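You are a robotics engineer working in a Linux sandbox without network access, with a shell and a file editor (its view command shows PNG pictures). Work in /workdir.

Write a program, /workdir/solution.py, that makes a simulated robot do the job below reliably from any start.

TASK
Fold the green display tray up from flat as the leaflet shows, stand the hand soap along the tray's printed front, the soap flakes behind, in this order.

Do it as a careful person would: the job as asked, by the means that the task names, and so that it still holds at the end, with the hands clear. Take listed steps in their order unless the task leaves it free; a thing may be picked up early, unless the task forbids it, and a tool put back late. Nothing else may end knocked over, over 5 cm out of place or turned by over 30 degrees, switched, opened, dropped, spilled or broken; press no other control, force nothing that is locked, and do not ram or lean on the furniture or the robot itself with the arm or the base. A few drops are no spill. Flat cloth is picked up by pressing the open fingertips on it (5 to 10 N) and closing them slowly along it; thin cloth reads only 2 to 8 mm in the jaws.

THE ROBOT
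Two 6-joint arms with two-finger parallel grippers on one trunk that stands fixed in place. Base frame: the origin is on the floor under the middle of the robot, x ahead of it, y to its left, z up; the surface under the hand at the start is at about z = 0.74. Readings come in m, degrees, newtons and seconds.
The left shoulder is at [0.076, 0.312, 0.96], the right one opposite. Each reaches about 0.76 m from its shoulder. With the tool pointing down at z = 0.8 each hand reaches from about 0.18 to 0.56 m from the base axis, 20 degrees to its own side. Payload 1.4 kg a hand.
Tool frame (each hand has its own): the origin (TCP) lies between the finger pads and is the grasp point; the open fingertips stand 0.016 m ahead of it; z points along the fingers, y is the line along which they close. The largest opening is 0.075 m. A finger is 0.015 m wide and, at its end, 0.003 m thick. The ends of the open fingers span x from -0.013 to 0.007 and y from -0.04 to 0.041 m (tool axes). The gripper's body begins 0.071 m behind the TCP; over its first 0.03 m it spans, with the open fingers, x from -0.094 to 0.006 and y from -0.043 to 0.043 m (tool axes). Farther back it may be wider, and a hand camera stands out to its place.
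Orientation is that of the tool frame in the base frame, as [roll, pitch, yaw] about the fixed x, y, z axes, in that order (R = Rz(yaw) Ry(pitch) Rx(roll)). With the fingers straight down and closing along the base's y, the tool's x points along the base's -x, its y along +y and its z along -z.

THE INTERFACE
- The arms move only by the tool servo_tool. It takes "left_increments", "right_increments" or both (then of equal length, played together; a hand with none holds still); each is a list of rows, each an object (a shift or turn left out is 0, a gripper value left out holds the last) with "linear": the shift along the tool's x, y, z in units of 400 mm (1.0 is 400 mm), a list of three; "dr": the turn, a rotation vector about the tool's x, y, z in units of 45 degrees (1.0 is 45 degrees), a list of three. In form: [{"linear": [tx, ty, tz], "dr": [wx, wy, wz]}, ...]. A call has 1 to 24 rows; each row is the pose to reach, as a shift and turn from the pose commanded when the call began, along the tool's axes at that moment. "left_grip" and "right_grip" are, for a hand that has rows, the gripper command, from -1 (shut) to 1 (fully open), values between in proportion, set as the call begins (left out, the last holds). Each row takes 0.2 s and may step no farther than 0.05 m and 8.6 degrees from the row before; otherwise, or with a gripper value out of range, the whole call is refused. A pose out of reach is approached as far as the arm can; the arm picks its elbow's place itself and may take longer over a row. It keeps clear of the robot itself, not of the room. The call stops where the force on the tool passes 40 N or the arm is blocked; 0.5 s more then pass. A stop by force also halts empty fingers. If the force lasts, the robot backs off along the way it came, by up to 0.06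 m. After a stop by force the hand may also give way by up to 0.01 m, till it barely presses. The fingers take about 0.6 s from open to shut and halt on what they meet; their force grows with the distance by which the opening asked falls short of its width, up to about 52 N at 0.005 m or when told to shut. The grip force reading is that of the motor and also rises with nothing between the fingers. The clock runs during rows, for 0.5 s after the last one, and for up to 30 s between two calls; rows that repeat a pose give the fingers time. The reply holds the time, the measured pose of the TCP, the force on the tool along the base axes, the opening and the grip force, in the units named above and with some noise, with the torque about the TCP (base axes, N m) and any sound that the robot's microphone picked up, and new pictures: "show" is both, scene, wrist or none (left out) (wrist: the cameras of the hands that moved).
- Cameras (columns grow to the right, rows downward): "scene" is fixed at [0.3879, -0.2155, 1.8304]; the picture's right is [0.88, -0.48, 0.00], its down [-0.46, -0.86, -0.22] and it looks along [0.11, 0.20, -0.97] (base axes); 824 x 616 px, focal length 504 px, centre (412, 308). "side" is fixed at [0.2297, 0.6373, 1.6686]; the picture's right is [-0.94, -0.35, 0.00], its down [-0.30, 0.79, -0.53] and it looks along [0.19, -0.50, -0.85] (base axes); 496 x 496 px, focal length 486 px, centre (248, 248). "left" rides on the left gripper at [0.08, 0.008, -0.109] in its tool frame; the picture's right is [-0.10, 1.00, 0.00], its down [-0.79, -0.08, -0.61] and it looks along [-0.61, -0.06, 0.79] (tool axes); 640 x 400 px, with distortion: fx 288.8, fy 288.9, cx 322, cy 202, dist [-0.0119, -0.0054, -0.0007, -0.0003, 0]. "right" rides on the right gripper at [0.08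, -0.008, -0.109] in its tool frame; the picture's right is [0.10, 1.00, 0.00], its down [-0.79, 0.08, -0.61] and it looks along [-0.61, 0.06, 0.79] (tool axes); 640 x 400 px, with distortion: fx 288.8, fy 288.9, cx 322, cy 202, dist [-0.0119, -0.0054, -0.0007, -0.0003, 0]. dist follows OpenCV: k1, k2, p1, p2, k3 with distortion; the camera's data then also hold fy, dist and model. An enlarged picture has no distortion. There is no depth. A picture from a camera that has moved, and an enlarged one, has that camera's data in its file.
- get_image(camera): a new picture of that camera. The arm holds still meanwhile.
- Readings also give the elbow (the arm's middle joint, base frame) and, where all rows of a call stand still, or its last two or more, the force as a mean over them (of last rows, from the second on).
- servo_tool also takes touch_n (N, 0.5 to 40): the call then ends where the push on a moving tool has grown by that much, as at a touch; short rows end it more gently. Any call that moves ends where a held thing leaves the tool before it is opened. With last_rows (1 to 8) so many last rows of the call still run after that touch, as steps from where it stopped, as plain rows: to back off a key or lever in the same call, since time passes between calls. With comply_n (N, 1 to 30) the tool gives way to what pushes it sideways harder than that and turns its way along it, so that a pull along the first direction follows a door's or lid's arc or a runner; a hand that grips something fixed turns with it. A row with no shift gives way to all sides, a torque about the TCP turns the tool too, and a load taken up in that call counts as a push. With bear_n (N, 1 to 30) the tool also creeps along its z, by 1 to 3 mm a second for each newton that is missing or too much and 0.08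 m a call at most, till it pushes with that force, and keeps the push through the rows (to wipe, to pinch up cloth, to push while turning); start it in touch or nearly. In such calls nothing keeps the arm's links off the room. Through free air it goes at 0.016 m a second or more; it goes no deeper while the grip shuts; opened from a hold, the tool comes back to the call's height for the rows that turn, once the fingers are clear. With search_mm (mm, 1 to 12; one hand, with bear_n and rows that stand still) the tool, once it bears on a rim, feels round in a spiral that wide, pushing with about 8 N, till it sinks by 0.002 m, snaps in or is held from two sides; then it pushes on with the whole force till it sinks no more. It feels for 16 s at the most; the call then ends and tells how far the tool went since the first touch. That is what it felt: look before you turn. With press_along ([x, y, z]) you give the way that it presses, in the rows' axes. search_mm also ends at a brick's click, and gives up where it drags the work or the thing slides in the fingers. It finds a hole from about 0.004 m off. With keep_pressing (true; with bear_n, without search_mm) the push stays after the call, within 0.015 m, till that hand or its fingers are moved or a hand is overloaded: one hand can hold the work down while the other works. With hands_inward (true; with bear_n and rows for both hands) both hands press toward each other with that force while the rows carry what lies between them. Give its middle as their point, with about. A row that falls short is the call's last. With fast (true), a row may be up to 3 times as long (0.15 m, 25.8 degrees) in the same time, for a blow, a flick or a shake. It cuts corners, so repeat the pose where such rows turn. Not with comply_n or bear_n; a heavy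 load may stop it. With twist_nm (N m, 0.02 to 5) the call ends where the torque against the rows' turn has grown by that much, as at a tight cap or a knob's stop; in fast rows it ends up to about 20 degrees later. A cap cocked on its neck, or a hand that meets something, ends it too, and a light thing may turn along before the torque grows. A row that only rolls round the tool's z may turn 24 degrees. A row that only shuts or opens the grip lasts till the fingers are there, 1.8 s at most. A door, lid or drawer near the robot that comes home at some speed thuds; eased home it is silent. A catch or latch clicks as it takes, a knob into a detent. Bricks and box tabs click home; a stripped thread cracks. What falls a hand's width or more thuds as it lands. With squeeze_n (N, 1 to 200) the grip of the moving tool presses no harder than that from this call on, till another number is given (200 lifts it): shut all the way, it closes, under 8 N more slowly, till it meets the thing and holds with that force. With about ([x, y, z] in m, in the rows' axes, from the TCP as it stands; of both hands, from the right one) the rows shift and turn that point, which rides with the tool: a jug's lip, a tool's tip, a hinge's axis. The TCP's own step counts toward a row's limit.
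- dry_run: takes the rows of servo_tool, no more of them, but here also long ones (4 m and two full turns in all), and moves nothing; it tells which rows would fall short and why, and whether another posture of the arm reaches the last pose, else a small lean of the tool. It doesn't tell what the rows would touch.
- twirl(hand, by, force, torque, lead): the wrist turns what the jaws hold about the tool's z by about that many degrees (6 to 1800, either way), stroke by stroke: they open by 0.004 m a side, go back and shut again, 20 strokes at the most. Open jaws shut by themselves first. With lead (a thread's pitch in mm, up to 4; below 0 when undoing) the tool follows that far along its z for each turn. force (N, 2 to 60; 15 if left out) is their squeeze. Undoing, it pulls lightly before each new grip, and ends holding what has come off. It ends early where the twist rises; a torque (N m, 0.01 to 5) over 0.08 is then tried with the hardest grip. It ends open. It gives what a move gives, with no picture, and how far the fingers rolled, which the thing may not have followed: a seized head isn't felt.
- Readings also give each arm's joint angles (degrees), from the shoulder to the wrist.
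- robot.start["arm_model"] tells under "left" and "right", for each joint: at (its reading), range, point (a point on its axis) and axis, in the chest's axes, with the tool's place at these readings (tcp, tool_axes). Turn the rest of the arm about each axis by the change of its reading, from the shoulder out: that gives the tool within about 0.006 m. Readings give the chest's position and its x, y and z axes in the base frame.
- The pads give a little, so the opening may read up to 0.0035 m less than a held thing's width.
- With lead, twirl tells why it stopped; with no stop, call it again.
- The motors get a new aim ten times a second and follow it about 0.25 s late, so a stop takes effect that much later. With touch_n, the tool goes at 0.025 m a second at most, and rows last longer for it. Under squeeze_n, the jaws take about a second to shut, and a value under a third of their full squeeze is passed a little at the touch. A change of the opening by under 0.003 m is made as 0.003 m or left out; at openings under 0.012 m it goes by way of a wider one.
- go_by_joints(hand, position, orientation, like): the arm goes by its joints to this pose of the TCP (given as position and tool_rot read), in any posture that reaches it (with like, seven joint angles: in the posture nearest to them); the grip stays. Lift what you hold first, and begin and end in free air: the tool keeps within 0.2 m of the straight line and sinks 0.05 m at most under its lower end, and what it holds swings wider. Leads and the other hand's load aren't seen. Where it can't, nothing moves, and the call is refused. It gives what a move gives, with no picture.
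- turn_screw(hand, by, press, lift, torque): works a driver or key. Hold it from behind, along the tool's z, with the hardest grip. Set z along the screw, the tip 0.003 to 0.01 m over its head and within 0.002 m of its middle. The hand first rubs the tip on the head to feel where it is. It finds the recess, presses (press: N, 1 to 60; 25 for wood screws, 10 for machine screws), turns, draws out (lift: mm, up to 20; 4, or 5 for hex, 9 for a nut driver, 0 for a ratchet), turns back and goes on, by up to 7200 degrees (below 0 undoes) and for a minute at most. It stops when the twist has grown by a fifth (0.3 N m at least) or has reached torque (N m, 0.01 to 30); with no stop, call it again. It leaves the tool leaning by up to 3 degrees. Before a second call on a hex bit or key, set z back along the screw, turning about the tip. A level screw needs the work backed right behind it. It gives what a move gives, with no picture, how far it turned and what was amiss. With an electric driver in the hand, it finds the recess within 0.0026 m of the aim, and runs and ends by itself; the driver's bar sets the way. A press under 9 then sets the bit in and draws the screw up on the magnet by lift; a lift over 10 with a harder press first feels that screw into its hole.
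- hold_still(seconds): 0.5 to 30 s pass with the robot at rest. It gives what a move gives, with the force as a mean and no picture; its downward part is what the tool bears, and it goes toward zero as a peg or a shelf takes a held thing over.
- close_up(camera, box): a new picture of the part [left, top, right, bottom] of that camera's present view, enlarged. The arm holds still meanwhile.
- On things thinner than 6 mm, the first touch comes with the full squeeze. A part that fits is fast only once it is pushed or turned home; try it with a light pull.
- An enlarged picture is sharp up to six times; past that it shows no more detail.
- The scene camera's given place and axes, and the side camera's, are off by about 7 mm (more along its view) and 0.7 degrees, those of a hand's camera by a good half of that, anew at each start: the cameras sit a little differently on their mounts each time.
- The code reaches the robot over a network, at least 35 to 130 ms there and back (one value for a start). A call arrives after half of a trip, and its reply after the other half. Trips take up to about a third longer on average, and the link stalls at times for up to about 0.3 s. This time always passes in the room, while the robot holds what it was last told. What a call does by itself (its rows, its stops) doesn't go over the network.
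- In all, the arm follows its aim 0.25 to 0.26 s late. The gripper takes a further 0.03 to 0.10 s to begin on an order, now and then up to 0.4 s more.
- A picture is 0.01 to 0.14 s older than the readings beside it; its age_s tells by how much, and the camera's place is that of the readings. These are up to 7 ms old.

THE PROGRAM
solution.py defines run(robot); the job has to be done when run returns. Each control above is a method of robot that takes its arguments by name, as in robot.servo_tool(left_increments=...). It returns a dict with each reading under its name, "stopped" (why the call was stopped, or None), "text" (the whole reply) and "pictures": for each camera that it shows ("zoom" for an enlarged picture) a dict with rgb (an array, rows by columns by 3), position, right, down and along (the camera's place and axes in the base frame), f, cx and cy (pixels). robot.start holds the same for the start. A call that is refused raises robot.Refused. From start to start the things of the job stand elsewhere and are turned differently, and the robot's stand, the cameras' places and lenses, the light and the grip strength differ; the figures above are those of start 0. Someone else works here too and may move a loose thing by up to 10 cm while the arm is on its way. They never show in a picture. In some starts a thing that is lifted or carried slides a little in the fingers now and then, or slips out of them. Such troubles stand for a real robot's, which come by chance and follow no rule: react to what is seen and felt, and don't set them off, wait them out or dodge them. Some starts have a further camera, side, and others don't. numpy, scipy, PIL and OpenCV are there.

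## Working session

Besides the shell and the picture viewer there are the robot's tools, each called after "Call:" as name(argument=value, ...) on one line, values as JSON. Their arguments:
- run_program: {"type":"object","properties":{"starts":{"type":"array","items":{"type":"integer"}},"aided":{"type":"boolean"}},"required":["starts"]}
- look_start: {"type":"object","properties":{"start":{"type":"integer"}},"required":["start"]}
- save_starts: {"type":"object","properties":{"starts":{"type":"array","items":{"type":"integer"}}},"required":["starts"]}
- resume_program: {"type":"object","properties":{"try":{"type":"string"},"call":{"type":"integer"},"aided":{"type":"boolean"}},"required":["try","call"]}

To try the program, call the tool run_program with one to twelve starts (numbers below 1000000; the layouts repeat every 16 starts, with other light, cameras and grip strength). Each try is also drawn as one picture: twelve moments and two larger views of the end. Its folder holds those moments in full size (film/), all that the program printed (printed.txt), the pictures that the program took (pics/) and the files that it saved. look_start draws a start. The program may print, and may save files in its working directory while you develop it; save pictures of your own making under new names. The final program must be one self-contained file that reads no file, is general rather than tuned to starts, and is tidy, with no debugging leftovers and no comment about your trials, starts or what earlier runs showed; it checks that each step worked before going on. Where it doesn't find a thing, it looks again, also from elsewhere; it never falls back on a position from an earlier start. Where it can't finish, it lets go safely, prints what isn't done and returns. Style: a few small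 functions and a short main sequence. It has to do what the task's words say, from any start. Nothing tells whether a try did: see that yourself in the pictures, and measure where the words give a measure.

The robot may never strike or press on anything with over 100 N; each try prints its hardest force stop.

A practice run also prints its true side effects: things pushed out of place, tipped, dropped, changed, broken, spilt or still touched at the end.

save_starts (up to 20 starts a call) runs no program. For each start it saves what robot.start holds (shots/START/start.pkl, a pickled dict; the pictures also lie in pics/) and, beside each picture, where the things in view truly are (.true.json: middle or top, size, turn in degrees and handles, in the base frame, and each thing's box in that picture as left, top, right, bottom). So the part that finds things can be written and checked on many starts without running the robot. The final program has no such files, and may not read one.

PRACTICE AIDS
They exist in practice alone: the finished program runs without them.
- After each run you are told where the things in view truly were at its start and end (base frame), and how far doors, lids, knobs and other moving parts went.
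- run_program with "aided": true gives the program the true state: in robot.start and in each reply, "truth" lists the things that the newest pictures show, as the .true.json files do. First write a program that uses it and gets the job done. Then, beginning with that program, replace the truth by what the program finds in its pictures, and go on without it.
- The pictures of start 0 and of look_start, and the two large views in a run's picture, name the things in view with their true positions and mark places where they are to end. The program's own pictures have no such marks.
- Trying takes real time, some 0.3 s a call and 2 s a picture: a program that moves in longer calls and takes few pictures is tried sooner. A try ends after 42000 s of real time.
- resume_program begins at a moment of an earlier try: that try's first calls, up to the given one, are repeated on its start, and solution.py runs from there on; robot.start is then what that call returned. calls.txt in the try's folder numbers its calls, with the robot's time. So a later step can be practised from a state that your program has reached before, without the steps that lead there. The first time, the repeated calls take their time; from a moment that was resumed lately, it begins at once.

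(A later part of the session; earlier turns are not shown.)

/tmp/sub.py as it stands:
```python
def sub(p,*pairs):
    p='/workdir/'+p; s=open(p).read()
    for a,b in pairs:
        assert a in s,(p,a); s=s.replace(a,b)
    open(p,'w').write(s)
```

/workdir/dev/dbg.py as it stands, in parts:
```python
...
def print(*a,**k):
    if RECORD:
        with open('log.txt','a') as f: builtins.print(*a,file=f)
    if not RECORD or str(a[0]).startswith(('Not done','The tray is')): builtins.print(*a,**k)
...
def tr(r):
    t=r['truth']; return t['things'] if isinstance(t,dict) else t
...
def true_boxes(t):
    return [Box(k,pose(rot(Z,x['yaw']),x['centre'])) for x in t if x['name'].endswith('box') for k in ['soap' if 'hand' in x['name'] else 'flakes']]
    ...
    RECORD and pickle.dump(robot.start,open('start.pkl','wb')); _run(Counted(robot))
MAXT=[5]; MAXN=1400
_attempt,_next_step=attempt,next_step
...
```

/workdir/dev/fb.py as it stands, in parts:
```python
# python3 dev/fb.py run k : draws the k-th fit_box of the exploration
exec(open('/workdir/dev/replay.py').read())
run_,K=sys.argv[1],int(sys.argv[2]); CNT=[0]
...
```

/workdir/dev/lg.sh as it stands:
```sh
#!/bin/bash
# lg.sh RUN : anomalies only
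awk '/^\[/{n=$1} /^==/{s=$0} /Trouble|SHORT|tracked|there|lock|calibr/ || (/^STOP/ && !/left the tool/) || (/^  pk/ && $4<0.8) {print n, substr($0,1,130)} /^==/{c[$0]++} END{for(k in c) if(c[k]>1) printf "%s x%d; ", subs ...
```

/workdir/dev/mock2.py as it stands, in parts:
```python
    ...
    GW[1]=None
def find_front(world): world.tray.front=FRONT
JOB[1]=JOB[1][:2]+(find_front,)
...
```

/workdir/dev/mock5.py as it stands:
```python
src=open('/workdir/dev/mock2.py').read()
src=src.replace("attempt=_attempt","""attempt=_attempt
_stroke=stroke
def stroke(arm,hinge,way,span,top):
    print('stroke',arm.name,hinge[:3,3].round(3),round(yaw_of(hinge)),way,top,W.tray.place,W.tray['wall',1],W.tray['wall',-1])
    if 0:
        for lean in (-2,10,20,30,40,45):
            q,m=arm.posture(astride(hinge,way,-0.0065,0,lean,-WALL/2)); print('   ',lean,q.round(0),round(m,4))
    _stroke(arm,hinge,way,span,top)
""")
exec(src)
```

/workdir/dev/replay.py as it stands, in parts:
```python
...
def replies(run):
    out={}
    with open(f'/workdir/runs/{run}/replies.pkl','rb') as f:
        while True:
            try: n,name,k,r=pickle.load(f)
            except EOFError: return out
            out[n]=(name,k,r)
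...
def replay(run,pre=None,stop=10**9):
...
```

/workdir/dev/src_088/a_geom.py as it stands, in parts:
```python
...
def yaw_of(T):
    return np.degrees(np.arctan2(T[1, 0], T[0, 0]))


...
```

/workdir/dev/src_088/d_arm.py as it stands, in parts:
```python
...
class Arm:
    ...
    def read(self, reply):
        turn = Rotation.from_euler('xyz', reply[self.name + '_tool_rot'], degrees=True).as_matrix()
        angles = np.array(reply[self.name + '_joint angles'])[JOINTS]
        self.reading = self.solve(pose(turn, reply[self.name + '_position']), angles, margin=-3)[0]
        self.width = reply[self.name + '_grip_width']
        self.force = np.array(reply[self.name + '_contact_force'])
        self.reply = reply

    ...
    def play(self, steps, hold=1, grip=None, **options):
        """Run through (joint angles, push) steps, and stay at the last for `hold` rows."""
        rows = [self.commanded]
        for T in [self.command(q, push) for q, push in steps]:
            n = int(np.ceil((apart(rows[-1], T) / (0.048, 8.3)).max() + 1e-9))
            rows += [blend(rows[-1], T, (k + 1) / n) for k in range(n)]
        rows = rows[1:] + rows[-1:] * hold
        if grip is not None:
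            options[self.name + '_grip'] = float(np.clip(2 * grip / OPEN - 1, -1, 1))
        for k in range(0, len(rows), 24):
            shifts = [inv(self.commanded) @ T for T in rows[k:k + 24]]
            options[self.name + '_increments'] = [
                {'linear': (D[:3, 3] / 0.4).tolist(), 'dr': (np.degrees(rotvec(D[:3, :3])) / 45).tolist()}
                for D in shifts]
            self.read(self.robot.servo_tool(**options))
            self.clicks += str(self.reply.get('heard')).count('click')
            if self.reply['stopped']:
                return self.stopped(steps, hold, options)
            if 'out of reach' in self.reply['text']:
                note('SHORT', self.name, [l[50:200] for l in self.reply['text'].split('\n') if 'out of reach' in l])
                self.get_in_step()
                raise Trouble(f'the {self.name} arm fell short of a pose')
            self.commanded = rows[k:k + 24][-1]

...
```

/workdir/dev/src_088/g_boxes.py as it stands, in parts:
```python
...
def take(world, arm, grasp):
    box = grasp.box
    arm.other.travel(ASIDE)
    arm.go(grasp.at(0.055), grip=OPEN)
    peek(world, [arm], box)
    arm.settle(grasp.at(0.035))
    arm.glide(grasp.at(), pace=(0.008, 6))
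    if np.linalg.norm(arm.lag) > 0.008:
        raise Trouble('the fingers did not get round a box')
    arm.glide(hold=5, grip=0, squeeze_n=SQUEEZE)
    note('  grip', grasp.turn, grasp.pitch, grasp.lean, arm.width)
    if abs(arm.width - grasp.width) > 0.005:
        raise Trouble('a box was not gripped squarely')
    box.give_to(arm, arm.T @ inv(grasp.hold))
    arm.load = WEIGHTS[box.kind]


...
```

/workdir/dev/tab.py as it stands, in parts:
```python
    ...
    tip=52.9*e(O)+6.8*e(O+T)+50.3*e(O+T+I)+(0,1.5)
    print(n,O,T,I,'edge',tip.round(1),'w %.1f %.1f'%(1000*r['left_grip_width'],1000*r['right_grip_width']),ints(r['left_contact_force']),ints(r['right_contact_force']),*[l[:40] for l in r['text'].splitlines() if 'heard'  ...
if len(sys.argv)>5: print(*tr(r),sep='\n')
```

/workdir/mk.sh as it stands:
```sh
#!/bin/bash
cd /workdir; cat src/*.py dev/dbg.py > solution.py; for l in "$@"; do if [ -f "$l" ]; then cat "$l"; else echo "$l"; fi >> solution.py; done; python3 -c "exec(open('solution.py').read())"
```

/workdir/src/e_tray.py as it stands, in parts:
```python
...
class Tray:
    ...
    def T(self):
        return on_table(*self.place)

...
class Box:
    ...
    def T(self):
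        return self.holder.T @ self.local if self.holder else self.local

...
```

```bash
cd /workdir && python3 - <<'EOF' 2>&1 | cut -c1-220
import sys
sys.argv=['x']
exec(open('/workdir/dev/replay.py').read())
R=replies('088_start19')
for n in list(range(101,112))+list(range(118,128))+list(range(134,142)):
    nm,k,r=R[n]
    if nm=='servo_tool' and 'right_increments' in k:
        B=[b for b in true_boxes(tr(r)) if b.kind=='flakes' and b.T[0,3]>0.45]
        print(n,len(k['right_increments']),r['right_position'],r['right_tool_rot'],r['right_contact_force'],r['right_grip_width'],np.round(r['right_joint angles']),[(b.T[:3,3],round(yaw_of(b.T))) for b in B])
EOF
```

```text
101 24 [0.4905, -0.5207, 0.9488] [176.4, 25.6, -148.5] [-10.1, 7.1, -3.9] 0.075 [-31.  49.   0.  41.  80.  66. -61.] [(array([ 0.554, -0.442,  0.802]), -125)]
102 9 [0.5477, -0.4517, 0.9135] [-178.4, 30.7, -124.5] [10.3, -5.1, 1.0] 0.075 [-22.  54.   0.  42.  76.  60. -75.] [(array([ 0.554, -0.442,  0.802]), -125)]
104 3 [0.5509, -0.4544, 0.8958] [-178.0, 30.3, -125.7] [10.0, -5.6, 1.5] 0.075 [-22.  54.   0.  46.  70.  61. -74.] [(array([ 0.554, -0.442,  0.802]), -125)]
105 1 [0.5512, -0.4561, 0.896] [-177.8, 30.5, -125.6] [10.4, -4.3, 1.3] 0.075 [-22.  54.   0.  46.  70.  61. -74.] [(array([ 0.554, -0.442,  0.802]), -125)]
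106 1 [0.5512, -0.4561, 0.8961] [-177.7, 30.5, -125.5] [11.4, -5.4, 1.7] 0.075 [-22.  54.   0.  46.  70.  61. -74.] [(array([ 0.554, -0.442,  0.802]), -125)]
107 1 [0.5511, -0.456, 0.8962] [-177.7, 30.5, -125.5] [10.3, -4.8, 0.1] 0.075 [-22.  53.   0.  46.  70.  61. -74.] [(array([ 0.554, -0.442,  0.802]), -125)]
108 6 [0.549, -0.4551, 0.8547] [-178.4, 30.4, -125.7] [4.0, -2.0, 1.2] 0.075 [-22.  54.   0.  55.  62.  61. -74.] [(array([ 0.554, -0.442,  0.802]), -125)]
109 3 [0.5439, -0.4536, 0.8459] [-179.7, 30.1, -126.3] [1.3, 0.1, 0.3] 0.075 [-23.  54.   0.  57.  61.  61. -74.] [(array([ 0.554, -0.442,  0.802]), -125)]
110 7 [0.5332, -0.4723, 0.8848] [-178.7, 29.9, -125.8] [1.5, 0.7, -2.3] 0.075 [-25.  52.   0.  52.  69.  61. -77.] [(array([ 0.554, -0.442,  0.802]), -125)]
121 17 [0.5502, -0.4549, 0.9199] [-177.6, 30.7, -125.5] [11.7, -5.5, 2.1] 0.075 [-22.  54.   0.  40.  76.  61. -74.] [(array([ 0.554, -0.442,  0.802]), -125)]
123 3 [0.5498, -0.4568, 0.8979] [-178.0, 30.5, -125.9] [12.5, -5.5, 1.2] 0.075 [-23.  53.   0.  46.  71.  61. -74.] [(array([ 0.554, -0.442,  0.802]), -125)]
124 1 [0.55, -0.4578, 0.8987] [-177.7, 30.6, -125.8] [0.5, -0.1, -2.9] 0.075 [-23.  53.   0.  46.  70.  61. -74.] [(array([ 0.554, -0.442,  0.802]), -125)]
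125 6 [0.548, -0.4574, 0.854] [-178.9, 30.3, -126.6] [-0.9, 0.7, 0.4] 0.075 [-23.  54.   0.  55.  62.  61. -74.] [(array([ 0.554, -0.442,  0.802]), -125)]
126 3 [0.5463, -0.4568, 0.8489] [-179.4, 30.2, -127.0] [-0.4, 0.0, 1.9] 0.075 [-23.  54.   0.  56.  61.  61. -73.] [(array([ 0.554, -0.442,  0.802]), -125)]
127 8 [0.5334, -0.4749, 0.8866] [-178.6, 30.0, -126.6] [0.4, 0.2, -2.9] 0.075 [-25.  52.   0.  51.  69.  61. -76.] [(array([ 0.554, -0.442,  0.802]), -125)]
138 17 [0.5505, -0.4576, 0.9188] [-177.6, 31.0, -125.8] [12.1, -6.4, 1.6] 0.075 [-23.  54.   0.  40.  76.  61. -74.] [(array([ 0.554, -0.442,  0.802]), -125)]
140 3 [0.5504, -0.4579, 0.8984] [-177.8, 30.7, -125.9] [11.0, -4.7, 1.7] 0.075 [-23.  53.   0.  46.  70.  61. -74.] [(array([ 0.554, -0.442,  0.802]), -125)]
141 6 [0.5506, -0.4585, 0.8584] [-178.0, 30.6, -126.0] [2.9, -2.0, 1.8] 0.075 [-23.  54.   0.  54.  62.  61. -74.] [(array([ 0.554, -0.442,  0.802]), -125)]
```

```bash
cd /workdir && python3 - <<'EOF'
exec(open('dev/sub.py').read())
sub('src/g_boxes.py',("    if np.linalg.norm(arm.lag) > 0.008:\n","    if arm.lag @ arm.T[:3, 2] < -0.012:\n"))
sub('dev/dbg.py',("MAXT=[5]","MAXT=[8]"))
EOF
sed -i "s/def find_front(world): world.tray.front=FRONT/def find_front(world): world.tray.front=FRONT/" dev/mock2.py
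(python3 dev/mock5.py 5 0 13 > /tmp/a.txt 2>&1 & python3 dev/mock5.py 15 1 8 > /tmp/b.txt 2>&1; wait); cat /tmp/a.txt /tmp/b.txt | grep -v ' 84.0 84.0' | cut -c1-100; rm -rf runs/*/pics runs/089* runs/09[01]*; ./mk.sh
```

```text
stroke right [ 0.465 -0.065  0.743] -5 -1 45.0 [ 0.4085  0.     -5.    ] 0.0 0.0
stroke right [ 0.465 -0.065  0.743] -5 -1 45.0 [ 0.4085  0.     -5.    ] 22.4 0.0
stroke right [ 0.465 -0.065  0.743] -5 -1 45.0 [ 0.4085  0.     -5.    ] 38.08 0.0
stroke right [ 0.465 -0.065  0.743] -5 -1 45.0 [ 0.4085  0.     -5.    ] 49.056 0.0
stroke right [0.342 0.001 0.743] 135 1 45.0 [  0.4279   0.     -45.    ] 84.0 0.0
stroke right [0.342 0.001 0.743] 135 1 45.0 [  0.4279   0.     -45.    ] 84.0 22.4
stroke right [ 0.392 -0.168  0.743] -90 -1 40.0 [0.395 0.    0.   ] 89.0 89.0
5 front -1 OK 10s [ 0.45 -0.26]>[ 0.44 -0.53] fR(90,0,0) [0.62 0.28]>[0.44 0.52] sL(90,30,0) [0.67 0
stroke right [ 0.352 -0.021  0.743] 150 1 40.5 [  0.4353   0.     -30.    ] 0.0 0.0
stroke right [ 0.352 -0.021  0.743] 150 1 40.5 [  0.4353   0.     -30.    ] 0.0 19.25
stroke right [ 0.435 -0.086  0.743] -48 -1 45.0 [  0.4378   0.     -47.5   ] 0.0 84.0
stroke right [ 0.435 -0.086  0.743] -48 -1 45.0 [  0.4378   0.     -47.5   ] 22.4 84.0
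stroke right [ 0.402 -0.168  0.743] -90 -1 40.0 [0.405 0.    0.   ] 89.0 89.0
0 front -1 OK 9s [ 0.41 -0.28]>[ 0.42 -0.53] fR(90,0,0) [0.46 0.45]>[0.45 0.52] sL(90,0,0) [0.48 0.3
stroke left [ 0.312 -0.032  0.743] -114 -1 45.0 [ 0.3918  0.     66.    ] 0.0 0.0
stroke left [ 0.312 -0.032  0.743] -114 -1 45.0 [ 0.3918  0.     66.    ] 0.0 22.4
stroke left [0.41  0.085 0.743] 37 1 45.0 [ 0.3973  0.     37.5   ] 0.0 84.0
stroke left [0.41  0.085 0.743] 37 1 45.0 [ 0.3973  0.     37.5   ] 22.4 84.0
stroke right [ 0.377 -0.168  0.743] -90 -1 40.0 [0.38 0.   0.  ] 89.0 89.0
13 front -1 OK 11s [ 0.39 -0.25]>[ 0.39 -0.53] fR(-90,0,0) [0.4  0.35]>[0.4  0.52] sL(90,0,0) [0.52 
stroke left [0.302 0.052 0.743] -173 -1 40.5 [0.3704 0.     7.    ] 0.0 0.0
stroke left [0.302 0.052 0.743] -173 -1 40.5 [0.3704 0.     7.    ] 0.0 19.25
stroke left [0.302 0.052 0.743] -173 -1 40.5 [0.3704 0.     7.    ] 0.0 32.725
stroke left [0.403 0.084 0.743] 35 1 45.0 [ 0.3868  0.     35.    ] 0.0 84.0
stroke left [0.403 0.084 0.743] 35 1 45.0 [ 0.3868  0.     35.    ] 22.4 84.0
stroke right [ 0.377 -0.168  0.743] -90 -1 40.0 [0.38 0.   0.  ] 89.0 89.0
15 front -1 OK 9s [ 0.4  -0.23]>[ 0.4  -0.53] fR(90,0,0) [0.41 0.36]>[0.41 0.52] sL(90,0,0) [0.56 0.
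stroke right [0.284 0.006 0.743] 132 1 45.0 [  0.37   0.   -48.  ] 0.0 0.0
stroke right [0.284 0.006 0.743] 132 1 45.0 [  0.37   0.   -48.  ] 0.0 22.4
stroke right [0.284 0.006 0.743] 132 1 45.0 [  0.37   0.   -48.  ] 0.0 38.08
stroke right [ 0.393 -0.083  0.743] -30 -1 45.0 [  0.37   0.   -30.  ] 0.0 84.0
stroke right [ 0.393 -0.083  0.743] -30 -1 45.0 [  0.37   0.   -30.  ] 22.4 84.0
stroke right [ 0.377 -0.168  0.743] -90 -1 40.0 [0.38 0.   0.  ] 89.0 89.0
1 front -1 OK 8s [ 0.22 -0.22]>[ 0.23 -0.53] fR(90,-15,-8) [0.24 0.42]>[0.25 0.52] sL(-90,0,0) [0.33
stroke right [ 0.43  -0.061  0.743] -1 -1 45.0 [ 0.37  0.   -1.  ] 0.0 0.0
stroke right [ 0.43  -0.061  0.743] -1 -1 45.0 [ 0.37  0.   -1.  ] 22.4 0.0
stroke right [ 0.43  -0.061  0.743] -1 -1 45.0 [ 0.37  0.   -1.  ] 38.08 0.0
stroke right [ 0.287 -0.021  0.743] 150 1 45.0 [  0.37   0.   -30.  ] 84.0 0.0
stroke right [ 0.287 -0.021  0.743] 150 1 45.0 [  0.37   0.   -30.  ] 84.0 22.4
stroke right [ 0.287 -0.021  0.743] 150 1 45.0 [  0.37   0.   -30.  ] 84.0 38.08
stroke right [ 0.377 -0.168  0.743] -90 -1 40.0 [0.38 0.   0.  ] 89.0 89.0
8 front 1 OK 8s [ 0.32 -0.26]>[ 0.32 -0.53] fR(90,0,0) [0.33 0.37]>[0.33 0.52] sL(90,0,0) [0.34 0.17
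```

Call:
run_program(starts=[37,33,36,38,40,42], aided=true)

```text
start 37: the program ran to its end; ended at 2290 s after 1061 calls; force stops 0; side effects: none; picture: runs/093_start37/film.png
truly, at the start (base frame, m): green display tray middle [0.484, 0.096, 0.741], turned -95.0 degrees; hand soap box middle [0.556, 0.49, 0.78], turned -2.0 degrees; hand soap box middle [0.672, 0.389, 0.78], turned 81.0 degrees; hand soap box middle [0.625, 0.278, 0.78], turned 4.0 degrees; soap flakes box middle [0.449, -0.255, 0.802], turned -98.0 degrees; soap flakes box middle [0.698, -0.195, 0.802], turned 97.0 degrees; green display tray right front ear middle [0.387, -0.029, 0.741], turned to 0.0 degrees (shut 90.0, open 0.0); green display tray front wall middle [0.396, 0.103, 0.741], turned to 0.0 degrees (shut 90.0, open 0.0); green display tray right wall top middle [0.471, -0.068, 0.741], turned to 0.0 degrees (shut 90.0, open 0.0); green display tray right outer wall middle [0.473, -0.039, 0.741], turned to 0.0 degrees (shut 90.0, open 0.0); green display tray right inner wall middle [0.469, -0.098, 0.741], turned to 0.0 degrees (shut 90.0, open 0.0); green display tray right back ear middle [0.56, -0.042, 0.741], turned to 0.0 degrees (shut 90.0, open 0.0); green display tray left front ear middle [0.408, 0.234, 0.741], turned to 0.0 degrees (shut 90.0, open 0.0); green display tray back wall middle [0.572, 0.089, 0.741], turned to 0.0 degrees (shut 90.0, open 0.0); green display tray left inner wall middle [0.499, 0.29, 0.741], turned to 0.0 degrees (shut 90.0, open 0.0); green display tray left wall top middle [0.497, 0.26, 0.741], turned to 0.0 degrees (shut 90.0, open 0.0)
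truly, at the end (base frame, m): green display tray middle [0.421, -0.005, 0.741], turned -93.0 degrees; hand soap box middle [0.391, 0.06, 0.783], turned -93.0 degrees; hand soap box middle [0.384, -0.07, 0.783], turned -93.0 degrees; hand soap box middle [0.388, -0.006, 0.783], turned -93.0 degrees; soap flakes box middle [0.454, 0.045, 0.805], turned -94.0 degrees; soap flakes box middle [0.447, -0.056, 0.805], turned 83.0 degrees; green display tray left wall top middle [0.427, 0.1, 0.794], turned to 91.5 degrees (shut 90.0, open 0.0); green display tray right wall top middle [0.415, -0.11, 0.794], turned to 93.6 degrees (shut 90.0, open 0.0); green display tray left front ear middle [0.392, 0.102, 0.767], turned to 89.5 degrees (shut 90.0, open 0.0); green display tray left outer wall middle [0.427, 0.103, 0.768], turned to 89.5 degrees (shut 90.0, open 0.0); green display tray left inner wall middle [0.427, 0.096, 0.768], turned to 87.7 degrees (shut 90.0, open 0.0); green display tray right outer wall middle [0.415, -0.114, 0.768], turned to 89.5 degrees (shut 90.0, open 0.0); green display tray right front ear middle [0.381, -0.108, 0.767], turned to 89.5 degrees (shut 90.0, open 0.0); green display tray left back ear middle [0.461, 0.098, 0.767], turned to 89.5 degrees (shut 90.0, open 0.0); green display tray right inner wall middle [0.415, -0.107, 0.768], turned to 85.6 degrees (shut 90.0, open 0.0); green display tray right back ear middle [0.45, -0.112, 0.767], turned to 89.5 degrees (shut 90.0, open 0.0)
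truly, parts that move: green display tray right front ear turns from 90 (shut) to 0 (open) degrees: 0 at the start, -4.3 to 172 on the way, 89.5 at the end; green display tray front wall turns from 90 (shut) to 0 (open) degrees: 0 at the start, 0 to 137.8 on the way, 89.4 at the end; green display tray right wall top turns from 90 (shut) to 0 (open) degrees: 0 at the start, 0 to 95 on the way, 93.6 at the end; green display tray right outer wall turns from 90 (shut) to 0 (open) degrees: 0 at the start, -0.3 to 90.5 on the way, 89.5 at the end; green display tray right inner wall turns from 90 (shut) to 0 (open) degrees: 0 at the start, 0 to 100 on the way, 85.6 at the end; green display tray right back ear turns from 90 (shut) to 0 (open) degrees: 0 at the start, -6.7 to 172 on the way, 89.5 at the end; green display tray left front ear turns from 90 (shut) to 0 (open) degrees: 0 at the start, -4.3 to 172 on the way, 89.5 at the end; green display tray back wall turns from 90 (shut) to 0 (open) degrees: 0 at the start, 0 to 139.5 on the way, 89.4 at the end
The tray is folded and filled.

start 33: the program ran to its end; ended at 3019 s after 1383 calls; force stops 3, the hardest at 40 N; side effects: none; picture: runs/093_start33/film.png
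truly, at the start (base frame, m): green display tray middle [0.293, 0.048, 0.741], turned -138.0 degrees; hand soap box middle [0.245, 0.416, 0.78], turned -104.0 degrees; hand soap box middle [0.329, 0.279, 0.78], turned -4.0 degrees; hand soap box middle [0.534, 0.371, 0.78], turned 176.0 degrees; soap flakes box middle [0.224, -0.219, 0.802], turned -6.0 degrees; soap flakes box middle [0.421, -0.243, 0.802], turned -35.0 degrees; green display tray right back ear middle [0.254, -0.105, 0.741], turned to 0.0 degrees (shut 90.0, open 0.0); green display tray left front ear middle [0.332, 0.201, 0.741], turned to 0.0 degrees (shut 90.0, open 0.0); green display tray right outer wall middle [0.193, -0.043, 0.741], turned to 0.0 degrees (shut 90.0, open 0.0); green display tray right wall top middle [0.171, -0.063, 0.741], turned to 0.0 degrees (shut 90.0, open 0.0); green display tray right inner wall middle [0.15, -0.083, 0.741], turned to 0.0 degrees (shut 90.0, open 0.0); green display tray back wall middle [0.353, -0.017, 0.741], turned to 0.0 degrees (shut 90.0, open 0.0); green display tray left outer wall middle [0.393, 0.139, 0.741], turned to 0.0 degrees (shut 90.0, open 0.0); green display tray left wall top middle [0.415, 0.159, 0.741], turned to 0.0 degrees (shut 90.0, open 0.0); green display tray left inner wall middle [0.437, 0.179, 0.741], turned to 0.0 degrees (shut 90.0, open 0.0); green display tray front wall middle [0.234, 0.113, 0.741], turned to 0.0 degrees (shut 90.0, open 0.0)
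truly, at the end (base frame, m): green display tray middle [0.379, 0.002, 0.741], turned -90.0 degrees; hand soap box middle [0.347, -0.001, 0.783], turned 89.0 degrees; hand soap box middle [0.346, -0.066, 0.783], turned -91.0 degrees; hand soap box middle [0.347, 0.068, 0.783], turned 89.0 degrees; soap flakes box middle [0.408, -0.048, 0.805], turned 89.0 degrees; soap flakes box middle [0.41, 0.054, 0.805], turned 90.0 degrees; green display tray left wall top middle [0.379, 0.107, 0.794], turned to 93.3 degrees (shut 90.0, open 0.0); green display tray right wall top middle [0.378, -0.103, 0.794], turned to 94.2 degrees (shut 90.0, open 0.0); green display tray left outer wall middle [0.379, 0.111, 0.768], turned to 89.5 degrees (shut 90.0, open 0.0); green display tray left front ear middle [0.345, 0.107, 0.766], turned to 89.5 degrees (shut 90.0, open 0.0); green display tray right front ear middle [0.344, -0.103, 0.766], turned to 89.5 degrees (shut 90.0, open 0.0); green display tray right outer wall middle [0.378, -0.106, 0.768], turned to 89.5 degrees (shut 90.0, open 0.0); green display tray left inner wall middle [0.379, 0.104, 0.768], turned to 85.9 degrees (shut 90.0, open 0.0); green display tray right inner wall middle [0.378, -0.099, 0.768], turned to 85.0 degrees (shut 90.0, open 0.0); green display tray left back ear middle [0.414, 0.107, 0.767], turned to 89.5 degrees (shut 90.0, open 0.0); green display tray right back ear middle [0.413, -0.103, 0.767], turned to 89.5 degrees (shut 90.0, open 0.0)
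truly, parts that move: green display tray right back ear turns from 90 (shut) to 0 (open) degrees: 0 at the start, -7.8 to 172 on the way, 89.5 at the end; green display tray left front ear turns from 90 (shut) to 0 (open) degrees: 0 at the start, -6.4 to 161.8 on the way, 89.5 at the end; green display tray right outer wall turns from 90 (shut) to 0 (open) degrees: 0 at the start, -0.3 to 89.5 on the way, 89.5 at the end; green display tray right wall top turns from 90 (shut) to 0 (open) degrees: 0 at the start, -0.2 to 98.1 on the way, 94.2 at the end; green display tray right inner wall turns from 90 (shut) to 0 (open) degrees: 0 at the start, -0.1 to 98.7 on the way, 85 at the end; green display tray back wall turns from 90 (shut) to 0 (open) degrees: 0 at the start, 0 to 140.1 on the way, 89.4 at the end; green display tray left outer wall turns from 90 (shut) to 0 (open) degrees: 0 at the start, -0.1 to 99.8 on the way, 89.5 at the end; green display tray left wall top turns from 90 (shut) to 0 (open) degrees: 0 at the start, -5.9 to 95.1 on the way, 93.3 at the end
The tray is folded and filled.

start 36: the program ran to its end; ended at 2505 s after 1059 calls; force stops 0; side effects: none; picture: runs/093_start36/film.png
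truly, at the start (base frame, m): green display tray middle [0.468, 0.003, 0.741], turned -97.0 degrees; hand soap box middle [0.301, 0.236, 0.78], turned 67.0 degrees; hand soap box middle [0.482, 0.288, 0.78], turned 35.0 degrees; hand soap box middle [0.284, 0.132, 0.78], turned 69.0 degrees; soap flakes box middle [0.365, -0.47, 0.802], turned -25.0 degrees; soap flakes box middle [0.481, -0.441, 0.802], turned -108.0 degrees; green display tray left front ear middle [0.399, 0.145, 0.741], turned to 0.0 degrees (shut 90.0, open 0.0); green display tray front wall middle [0.38, 0.014, 0.741], turned to 0.0 degrees (shut 90.0, open 0.0); green display tray left outer wall middle [0.485, 0.137, 0.741], turned to 0.0 degrees (shut 90.0, open 0.0); green display tray left wall top middle [0.489, 0.166, 0.741], turned to 0.0 degrees (shut 90.0, open 0.0); green display tray left inner wall middle [0.493, 0.195, 0.741], turned to 0.0 degrees (shut 90.0, open 0.0); green display tray right front ear middle [0.365, -0.117, 0.741], turned to 0.0 degrees (shut 90.0, open 0.0); green display tray left back ear middle [0.571, 0.122, 0.741], turned to 0.0 degrees (shut 90.0, open 0.0); green display tray back wall middle [0.555, -0.009, 0.741], turned to 0.0 degrees (shut 90.0, open 0.0); green display tray right outer wall middle [0.45, -0.131, 0.741], turned to 0.0 degrees (shut 90.0, open 0.0); green display tray right wall top middle [0.446, -0.161, 0.741], turned to 0.0 degrees (shut 90.0, open 0.0)
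truly, at the end (base frame, m): green display tray middle [0.377, -0.019, 0.741], turned -92.0 degrees; hand soap box middle [0.463, 0.232, 0.78], turned -9.0 degrees; hand soap box middle [0.395, 0.58, 0.78], turned 43.0 degrees; hand soap box middle [0.32, 0.506, 0.78], turned 42.0 degrees; soap flakes box middle [0.356, -0.549, 0.802], turned -38.0 degrees; soap flakes box middle [0.492, -0.532, 0.802], turned 153.0 degrees; green display tray right wall top middle [0.373, -0.124, 0.795], turned to 81.6 degrees (shut 90.0, open 0.0); green display tray left wall top middle [0.381, 0.087, 0.795], turned to 87.7 degrees (shut 90.0, open 0.0); green display tray right outer wall middle [0.373, -0.127, 0.768], turned to 89.5 degrees (shut 90.0, open 0.0); green display tray right front ear middle [0.339, -0.122, 0.767], turned to 89.5 degrees (shut 90.0, open 0.0); green display tray right inner wall middle [0.374, -0.12, 0.769], turned to 97.6 degrees (shut 90.0, open 0.0); green display tray left outer wall middle [0.381, 0.09, 0.768], turned to 89.5 degrees (shut 90.0, open 0.0); green display tray left front ear middle [0.347, 0.088, 0.767], turned to 89.5 degrees (shut 90.0, open 0.0); green display tray left inner wall middle [0.381, 0.083, 0.769], turned to 91.5 degrees (shut 90.0, open 0.0); green display tray right back ear middle [0.408, -0.125, 0.767], turned to 89.5 degrees (shut 90.0, open 0.0); green display tray left back ear middle [0.416, 0.085, 0.767], turned to 89.5 degrees (shut 90.0, open 0.0)
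truly, parts that move: green display tray left front ear turns from 90 (shut) to 0 (open) degrees: 0 at the start, -3.8 to 172 on the way, 89.5 at the end; green display tray front wall turns from 90 (shut) to 0 (open) degrees: 0 at the start, 0 to 137.5 on the way, 90.1 at the end; green display tray left outer wall turns from 90 (shut) to 0 (open) degrees: 0 at the start, -0.1 to 91.9 on the way, 89.5 at the end; green display tray left wall top turns from 90 (shut) to 0 (open) degrees: 0 at the start, -1.7 to 87.8 on the way, 87.7 at the end; green display tray left inner wall turns from 90 (shut) to 0 (open) degrees: 0 at the start, 0 to 121.4 on the way, 91.5 at the end; green display tray right front ear turns from 90 (shut) to 0 (open) degrees: 0 at the start, -3.8 to 172 on the way, 89.5 at the end; green display tray left back ear turns from 90 (shut) to 0 (open) degrees: 0 at the start, -6.7 to 172 on the way, 89.5 at the end; green display tray back wall turns from 90 (shut) to 0 (open) degrees: 0 at the start, 0 to 139.5 on the way, 89.3 at the end
Not done: stand soap box 1 in the tray; stand soap box 2 in the tray; stand soap box 3 in the tray; stand flakes box 1 in the tray; stand flakes box 2 in the tray

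start 38: the program ran to its end; ended at 2466 s after 1098 calls; force stops 1, the hardest at 40 N; side effects: none; picture: runs/093_start38/film.png
truly, at the start (base frame, m): green display tray middle [0.416, 0.005, 0.741], turned 102.0 degrees; hand soap box middle [0.399, 0.408, 0.78], turned -163.0 degrees; hand soap box middle [0.348, 0.308, 0.78], turned -81.0 degrees; hand soap box middle [0.601, 0.106, 0.78], turned 93.0 degrees; soap flakes box middle [0.311, -0.308, 0.802], turned -142.0 degrees; soap flakes box middle [0.439, -0.339, 0.802], turned 2.0 degrees; green display tray left back ear middle [0.358, -0.142, 0.741], turned to 0.0 degrees (shut 90.0, open 0.0); green display tray back wall middle [0.33, -0.013, 0.741], turned to 0.0 degrees (shut 90.0, open 0.0); green display tray right back ear middle [0.305, 0.117, 0.741], turned to 0.0 degrees (shut 90.0, open 0.0); green display tray left outer wall middle [0.444, -0.127, 0.741], turned to 0.0 degrees (shut 90.0, open 0.0); green display tray right outer wall middle [0.389, 0.137, 0.741], turned to 0.0 degrees (shut 90.0, open 0.0); green display tray right wall top middle [0.383, 0.167, 0.741], turned to 0.0 degrees (shut 90.0, open 0.0); green display tray left wall top middle [0.45, -0.156, 0.741], turned to 0.0 degrees (shut 90.0, open 0.0); green display tray right inner wall middle [0.377, 0.195, 0.741], turned to 0.0 degrees (shut 90.0, open 0.0); green display tray left inner wall middle [0.455, -0.185, 0.741], turned to 0.0 degrees (shut 90.0, open 0.0); green display tray right front ear middle [0.475, 0.152, 0.741], turned to 0.0 degrees (shut 90.0, open 0.0)
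truly, at the end (base frame, m): green display tray middle [0.377, 0.0, 0.741], turned 88.0 degrees; hand soap box middle [0.451, 0.255, 0.78], turned 172.0 degrees; hand soap box middle [0.352, 0.522, 0.78], turned -143.0 degrees; hand soap box middle [0.3, 0.609, 0.78], turned -128.0 degrees; soap flakes box middle [0.327, -0.535, 0.802], turned 138.0 degrees; soap flakes box middle [0.458, -0.515, 0.802], turned -29.0 degrees; green display tray left wall top middle [0.374, -0.105, 0.794], turned to 93.7 degrees (shut 90.0, open 0.0); green display tray right wall top middle [0.381, 0.105, 0.794], turned to 93.3 degrees (shut 90.0, open 0.0); green display tray left outer wall middle [0.374, -0.109, 0.768], turned to 89.5 degrees (shut 90.0, open 0.0); green display tray left back ear middle [0.34, -0.104, 0.767], turned to 89.5 degrees (shut 90.0, open 0.0); green display tray left inner wall middle [0.374, -0.101, 0.768], turned to 85.5 degrees (shut 90.0, open 0.0); green display tray right back ear middle [0.346, 0.106, 0.767], turned to 89.5 degrees (shut 90.0, open 0.0); green display tray right outer wall middle [0.381, 0.108, 0.768], turned to 89.5 degrees (shut 90.0, open 0.0); green display tray right inner wall middle [0.38, 0.101, 0.768], turned to 85.9 degrees (shut 90.0, open 0.0); green display tray left front ear middle [0.408, -0.106, 0.767], turned to 89.5 degrees (shut 90.0, open 0.0); green display tray right front ear middle [0.415, 0.104, 0.767], turned to 89.5 degrees (shut 90.0, open 0.0)
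truly, parts that move: green display tray left back ear turns from 90 (shut) to 0 (open) degrees: 0 at the start, -3.7 to 164.7 on the way, 89.5 at the end; green display tray back wall turns from 90 (shut) to 0 (open) degrees: 0 at the start, 0 to 137.4 on the way, 89.9 at the end; green display tray right back ear turns from 90 (shut) to 0 (open) degrees: 0 at the start, -3.7 to 172 on the way, 89.5 at the end; green display tray left outer wall turns from 90 (shut) to 0 (open) degrees: 0 at the start, -0.1 to 89.7 on the way, 89.5 at the end; green display tray right outer wall turns from 90 (shut) to 0 (open) degrees: 0 at the start, -0.1 to 93.8 on the way, 89.5 at the end; green display tray right wall top turns from 90 (shut) to 0 (open) degrees: 0 at the start, -1.2 to 94.2 on the way, 93.3 at the end; green display tray left wall top turns from 90 (shut) to 0 (open) degrees: 0 at the start, -0.1 to 98.3 on the way, 93.7 at the end; green display tray right inner wall turns from 90 (shut) to 0 (open) degrees: 0 at the start, 0 to 121.7 on the way, 85.9 at the end
Not done: stand soap box 1 in the tray; stand soap box 2 in the tray; stand soap box 3 in the tray; stand flakes box 1 in the tray; stand flakes box 2 in the tray

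start 40: the program ran to its end; ended at 2196 s after 989 calls; force stops 0; side effects: none; picture: runs/093_start40/film.png
truly, at the start (base frame, m): green display tray middle [0.489, -0.07, 0.741], turned 89.0 degrees; hand soap box middle [0.328, 0.37, 0.78], turned -32.0 degrees; hand soap box middle [0.494, 0.279, 0.78], turned -84.0 degrees; hand soap box middle [0.339, 0.166, 0.78], turned -36.0 degrees; soap flakes box middle [0.318, -0.257, 0.802], turned 5.0 degrees; soap flakes box middle [0.495, -0.41, 0.802], turned -109.0 degrees; green display tray left back ear middle [0.4, -0.2, 0.741], turned to 0.0 degrees (shut 90.0, open 0.0); green display tray left inner wall middle [0.485, -0.264, 0.741], turned to 0.0 degrees (shut 90.0, open 0.0); green display tray left wall top middle [0.486, -0.234, 0.741], turned to 0.0 degrees (shut 90.0, open 0.0); green display tray left outer wall middle [0.486, -0.204, 0.741], turned to 0.0 degrees (shut 90.0, open 0.0)
truly, at the end (base frame, m): green display tray middle [0.38, -0.02, 0.741], turned 84.0 degrees; hand soap box middle [0.413, -0.027, 0.783], turned -96.0 degrees; hand soap box middle [0.42, 0.037, 0.783], turned 83.0 degrees; hand soap box middle [0.404, -0.091, 0.783], turned -96.0 degrees; soap flakes box middle [0.348, -0.067, 0.805], turned 84.0 degrees; soap flakes box middle [0.362, 0.029, 0.805], turned -97.0 degrees; green display tray left wall top middle [0.37, -0.125, 0.794], turned to 93.6 degrees (shut 90.0, open 0.0); green display tray right wall top middle [0.391, 0.085, 0.795], turned to 87.2 degrees (shut 90.0, open 0.0); green display tray left outer wall middle [0.369, -0.128, 0.768], turned to 89.5 degrees (shut 90.0, open 0.0); green display tray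 right back ear middle [0.356, 0.088, 0.767], turned to 89.5 degrees (shut 90.0, open 0.0); green display tray left back ear middle [0.335, -0.121, 0.767], turned to 89.5 degrees (shut 90.0, open 0.0); green display tray right outer wall middle [0.391, 0.088, 0.768], turned to 89.5 degrees (shut 90.0, open 0.0); green display tray left inner wall middle [0.37, -0.121, 0.768], turned to 85.6 degrees (shut 90.0, open 0.0); green display tray right inner wall middle [0.39, 0.081, 0.769], turned to 92.0 degrees (shut 90.0, open 0.0); green display tray left front ear middle [0.404, -0.128, 0.767], turned to 89.5 degrees (shut 90.0, open 0.0); green display tray right front ear middle [0.425, 0.081, 0.767], turned to 89.5 degrees (shut 90.0, open 0.0)
truly, parts that move: green display tray left back ear turns from 90 (shut) to 0 (open) degrees: 0 at the start, -2.7 to 172 on the way, 89.5 at the end; green display tray left inner wall turns from 90 (shut) to 0 (open) degrees: 0 at the start, -0.3 to 108.2 on the way, 85.6 at the end; green display tray left wall top turns from 90 (shut) to 0 (open) degrees: 0 at the start, -0.1 to 97.7 on the way, 93.6 at the end; green display tray left outer wall turns from 90 (shut) to 0 (open) degrees: 0 at the start, -0.1 to 89.7 on the way, 89.5 at the end; green display tray right inner wall turns from 90 (shut) to 0 (open) degrees: 0 at the start, 0 to 115.1 on the way, 92 at the end; green display tray right wall top turns from 90 (shut) to 0 (open) degrees: 0 at the start, -1.5 to 87.3 on the way, 87.2 at the end; green display tray right back ear turns from 90 (shut) to 0 (open) degrees: 0 at the start, -2.7 to 172 on the way, 89.5 at the end; green display tray right outer wall turns from 90 (shut) to 0 (open) degrees: 0 at the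 start, -0.2 to 90.2 on the way, 89.5 at the end
The tray is folded and filled.

start 42: the program ran to its end; ended at 2251 s after 997 calls; force stops 0; side effects: none; picture: runs/093_start42/film.png
truly, at the start (base frame, m): green display tray middle [0.355, 0.002, 0.741], turned 105.0 degrees; hand soap box middle [0.447, 0.438, 0.78], turned -80.0 degrees; hand soap box middle [0.263, 0.311, 0.78], turned 17.0 degrees; hand soap box middle [0.411, 0.234, 0.78], turned 113.0 degrees; soap flakes box middle [0.563, -0.036, 0.802], turned 62.0 degrees; soap flakes box middle [0.332, -0.319, 0.802], turned -144.0 degrees; green display tray right wall top middle [0.313, 0.161, 0.741], turned to 0.0 degrees (shut 90.0, open 0.0); green display tray right inner wall middle [0.306, 0.19, 0.741], turned to 0.0 degrees (shut 90.0, open 0.0); green display tray right outer wall middle [0.321, 0.133, 0.741], turned to 0.0 degrees (shut 90.0, open 0.0); green display tray right back ear middle [0.238, 0.107, 0.741], turned to 0.0 degrees (shut 90.0, open 0.0); green display tray right front ear middle [0.405, 0.152, 0.741], turned to 0.0 degrees (shut 90.0, open 0.0); green display tray back wall middle [0.27, -0.021, 0.741], turned to 0.0 degrees (shut 90.0, open 0.0); green display tray front wall middle [0.44, 0.025, 0.741], turned to 0.0 degrees (shut 90.0, open 0.0); green display tray left inner wall middle [0.405, -0.186, 0.741], turned to 0.0 degrees (shut 90.0, open 0.0); green display tray left wall top middle [0.397, -0.157, 0.741], turned to 0.0 degrees (shut 90.0, open 0.0); green display tray left back ear middle [0.305, -0.148, 0.741], turned to 0.0 degrees (shut 90.0, open 0.0)
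truly, at the end (base frame, m): green display tray middle [0.375, 0.0, 0.741], turned 89.0 degrees; hand soap box middle [0.312, 0.632, 0.78], turned -129.0 degrees; hand soap box middle [0.446, 0.255, 0.78], turned -8.0 degrees; hand soap box middle [0.403, 0.56, 0.78], turned -144.0 degrees; soap flakes box middle [0.499, -0.51, 0.802], turned -25.0 degrees; soap flakes box middle [0.368, -0.524, 0.802], turned 144.0 degrees; green display tray right wall top middle [0.376, 0.106, 0.794], turned to 92.3 degrees (shut 90.0, open 0.0); green display tray left wall top middle [0.373, -0.105, 0.794], turned to 93.7 degrees (shut 90.0, open 0.0); green display tray right back ear middle [0.342, 0.106, 0.767], turned to 89.5 degrees (shut 90.0, open 0.0); green display tray right outer wall middle [0.376, 0.109, 0.768], turned to 89.5 degrees (shut 90.0, open 0.0); green display tray right inner wall middle [0.376, 0.102, 0.768], turned to 86.9 degrees (shut 90.0, open 0.0); green display tray left outer wall middle [0.373, -0.108, 0.768], turned to 89.5 degrees (shut 90.0, open 0.0); green display tray left back ear middle [0.339, -0.104, 0.767], turned to 89.5 degrees (shut 90.0, open 0.0); green display tray left inner wall middle [0.374, -0.101, 0.768], turned to 85.5 degrees (shut 90.0, open 0.0); green display tray right front ear middle [0.411, 0.105, 0.767], turned to 89.5 degrees (shut 90.0, open 0.0); green display tray left front ear middle [0.408, -0.105, 0.767], turned to 89.5 degrees (shut 90.0, open 0.0)
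truly, parts that move: green display tray right wall top turns from 90 (shut) to 0 (open) degrees: 0 at the start, -0.8 to 92.5 on the way, 92.3 at the end; green display tray right inner wall turns from 90 (shut) to 0 (open) degrees: 0 at the start, 0 to 124.9 on the way, 86.9 at the end; green display tray right outer wall turns from 90 (shut) to 0 (open) degrees: 0 at the start, -0.1 to 90.5 on the way, 89.5 at the end; green display tray right back ear turns from 90 (shut) to 0 (open) degrees: 0 at the start, -3.7 to 164 on the way, 89.5 at the end; green display tray right front ear turns from 90 (shut) to 0 (open) degrees: 0 at the start, -7 to 172 on the way, 89.5 at the end; green display tray back wall turns from 90 (shut) to 0 (open) degrees: 0 at the start, 0 to 137.4 on the way, 89.8 at the end; green display tray front wall turns from 90 (shut) to 0 (open) degrees: 0 at the start, 0 to 139.7 on the way, 89.4 at the end; green display tray left inner wall turns from 90 (shut) to 0 (open) degrees: 0 at the start, 0 to 99 on the way, 85.5 at the end
Not done: stand soap box 1 in the tray; stand soap box 2 in the tray; stand soap box 3 in the tray; stand flakes box 1 in the tray; stand flakes box 2 in the tray
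```

```bash
cd /workdir; rm -rf runs/*/pics; for s in 37 33 36 38 40 42; do echo "#### $s"; dev/lg.sh 093_start$s | cut -c1-250; done; grep -v '^  box' runs/093_start36/log.txt | tail -12 | cut -c1-200
```

```text
#### 37
 calibrated 0.99 [ 0.5  0.1  1.   2.   1.9 -0.7] [-0.3  0.2  1.   1.8 -1.4  0.8]
[44]   pk 81 r 0.78 tip 0,0,0 f -3,0,3,0,1,0
[424]   lock 22 5.8 0
[513]   lock 22 5.8 0
[622]   lock 16 8.2 2
[722]   lock 16 12.2 2
[834]   pk 843 l 0.01 tip 0,0,0 s 0,0,0,0,0,0
[834] Trouble: the soap is not where it was
raise the long walls x11; roll the right end over x2; stand soap box 1 in the tray x2; stand flakes box 2 in the tray x2; roll the left end over x5; stand soap box 2 in the tray x2; fold the left ears in x2; 
#### 33
 calibrated 0.83 [ 1.2 -0.5  0.7 -1.7  1.8  4.4] [ 1.6 -0.   0.5 -1.7  2.3 -1. ]
   tracked [0.82]
[37]   pk 115 r 0.79 tip 1,0,0 T -3,2,0
[262]   tracked [0.89 0.88 0.87]
[398]   lock 22 5.8 0
[502] STOP stopped in row 9 (left hand): the force on the tool passed its limit at 40 N (the readings are from after the 
[502] Trouble: stopped in row 9 (left hand): the force on the tool passed its limit at 40 N (the readings are from after the stop); the 
[592] STOP stopped in row 8 (left hand): the force on the tool passed its limit at 40 N (the readings are from after the 
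[592] Trouble: stopped in row 8 (left hand): the force on the tool passed its limit at 40 N (the readings are from after the stop); the 
[638] STOP stopped in row 8 (left hand): the force on the tool passed its limit at 40 N (the readings are from after the 
[638] Trouble: stopped in row 8 (left hand): the force on the tool passed its limit at 40 N (the readings are from after the stop); the 
[684]   lock 22 5.8 0
[684]   tracked [0.88 0.72 0.6 ]
[782]   tracked [0.9]
[802]   lock 22 5.8 0
[802]   tracked [0.69 0.84 0.86]
[888]   tracked [0.87]
[905]   pk 916 r 0.73 tip 3,-2,-2 T -2,1,0
[905]   lock 22 5.8 0
[905]   tracked [0.62 0.76 0.87]
[992]   tracked [0.87]
[1012]   pk 1023 r 0.78 tip 3,0,-1 T -2,-2,0
[1012]   lock 16 10.6 2
[1122]   lock 16 12.2 2
[1191]   there soap [ 0.3474 -0.0687] 132.43457 180
raise the long walls x11; roll the right end over x3; press the right end home x2; roll the left end over x16; fold the left ears in x2; 
#### 36
 calibrated 0.98 [-2.   0.6  0.4  2.2  1.3 -6.7] [ 2.2  1.1 -1.3 -1.9 -0.4  3.3]
[44]   pk 93 r 0.56 tip 0,0,0 f 0,0,0,0,0,0
[44]   pk 108 l 0.71 tip 0,0,0 s 0,0,5,0,1,1
[406]   lock 16 9.0 2
[457]   tracked [0.9]
[491]   tracked [0.87 0.87 0.85]
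[521]   tracked [0.82 0.9  0.79]
[547] Trouble: the fingers did not get round an end
[547]   tracked [0.65 0.78 0.85]
[598]   lock 16 11.4 2
raise the long walls x9; roll the right end over x6; stand soap box 1 in the tray x20; roll the left end over x2; fold the left ears in x2; 
#### 38
 calibrated 0.99 [ 0.3  0.8 -0.5  0.1  0.9  4.1] [ 0.1  0.6 -0.5 -0.4  0.7  0.2]
[37]   pk 55 r 0.63 tip 0,0,0 f -3,2,4,-1,-2,-1
[37]   pk 96 r 0.78 tip 0,0,0 f -1,0,0,0,1,0
[252] STOP stopped in row 13 (left hand): the force on the tool passed its limit at 40 N (the readings are from after the
[252] Trouble: stopped in row 13 (left hand): the force on the tool passed its limit at 40 N (the readings are from after the stop); the
[336]   tracked [0.85]
[454] Trouble: the fingers did not get round an end
[487]   lock 16 9.0 2
[587]   lock 16 10.6 2
[809] Trouble: stopped in row 8 (left hand): the held thing left the tool; the commanded pose is now the measured one
raise the long walls x11; roll the right end over x2; stand soap box 1 in the tray x20; press the right end home x2; roll the left end over x3; fold the left ears in x2; 
#### 40
 calibrated 0.98 [-2.8  1.   0.4  2.8  0.2 -1.3] [ 2.1  0.3 -0.5 -4.3 -0.3  1.2]
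[62]   pk 95 r 0.61 tip 0,0,0 f -4,2,6,-2,-2,0
[307]   tracked [0.84 0.83 0.82]
[329]   pk 340 r 0.57 tip 0,0,0 T 0,0,0
[329] Trouble: the tray is not where it was
[344]   tracked [0.87]
[456]   lock 22 5.8 0
[546]   lock 16 10.6 2
[633]   lock 16 12.2 2
[633]   tracked [0.89 0.88 0.87]
[701]   there soap [ 0.414  -0.0739] 129.89746 174
[741] Trouble: stopped in row 13 (left hand): the held thing left the tool; the commanded pose is now the measured one
[741]   there soap [ 0.4133 -0.0748] 133.06738 174
[824]   pk 834 l 0.11 tip 0,0,0 s 0,0,0,0,0,0
[824] Trouble: the soap is not where it was
[824]   there soap [ 0.4179 -0.0157] 75.453125 95
raise the long walls x9; roll the right end over x2; find the printed front x2; stand soap box 3 in the tray x2; press the right end home x2; roll the left end over x3; stand soap box 2 in the tray x2; fold the left ears in x2; 
#### 42
 calibrated 0.99 [ 1.2 -0.3  0.8 -2.1  1.7  1.9] [ 0.2  0.4  0.2 -1.5  0.3  0.1]
[44]   pk 123 r 0.74 tip 0,0,0 f -1,-1,10,1,0,0
[247]   tracked [0.89 0.89 0.89]
[271]   tracked [0.87]
[387]   lock 16 6.6 2
[513]   lock 16 12.2 2
[513]   tracked [0.82 0.83 0.83]
raise the long walls x7; roll the right end over x2; stand soap box 1 in the tray x20; press the right end home x2; press the left end home x2; roll the left end over x2; fold the left ears in x2; 
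  aside soap [0.45 0.25] [0.45 0.25]
  pk 1024 l 1.00 tip -2,0,2 s -2,3,0,0,0,1
  grip 90 0 0 0.0519
  pk 1032 l 0.97 tip 0,0,0 s 0,0,4,0,1,0
[1035] 2010s 0.378,-0.003,-1 err 1,16,1.5 W+90/89 W-90/90 E++89/90 E-+83/90 O+93/90 T+47/88 I+48/92 E+-83/90 E--88/90 O-91/90 T-89/82 I-90/98
== stand soap box 1 in the tray
  aside soap [0.45 0.25] [0.45 0.25]
  pk 1045 l 1.00 tip -2,0,2 s 0,5,0,0,0,1
  grip 90 0 0 0.0519
  pk 1050 l 0.90 tip 0,0,0 s -1,0,2,0,0,0
[1053] 2049s 0.378,-0.003,-1 err 1,16,1.4 W+90/89 W-90/90 E++89/90 E-+83/90 O+93/90 T+47/88 I+48/92 E+-83/90 E--88/90 O-91/90 T-89/82 I-90/98
Not done: stand soap box 1 in the tray; stand soap box 2 in the tray; stand soap box 3 in the tray; stand flakes box 1 in the tray; stand flakes box 2 in the tray
```

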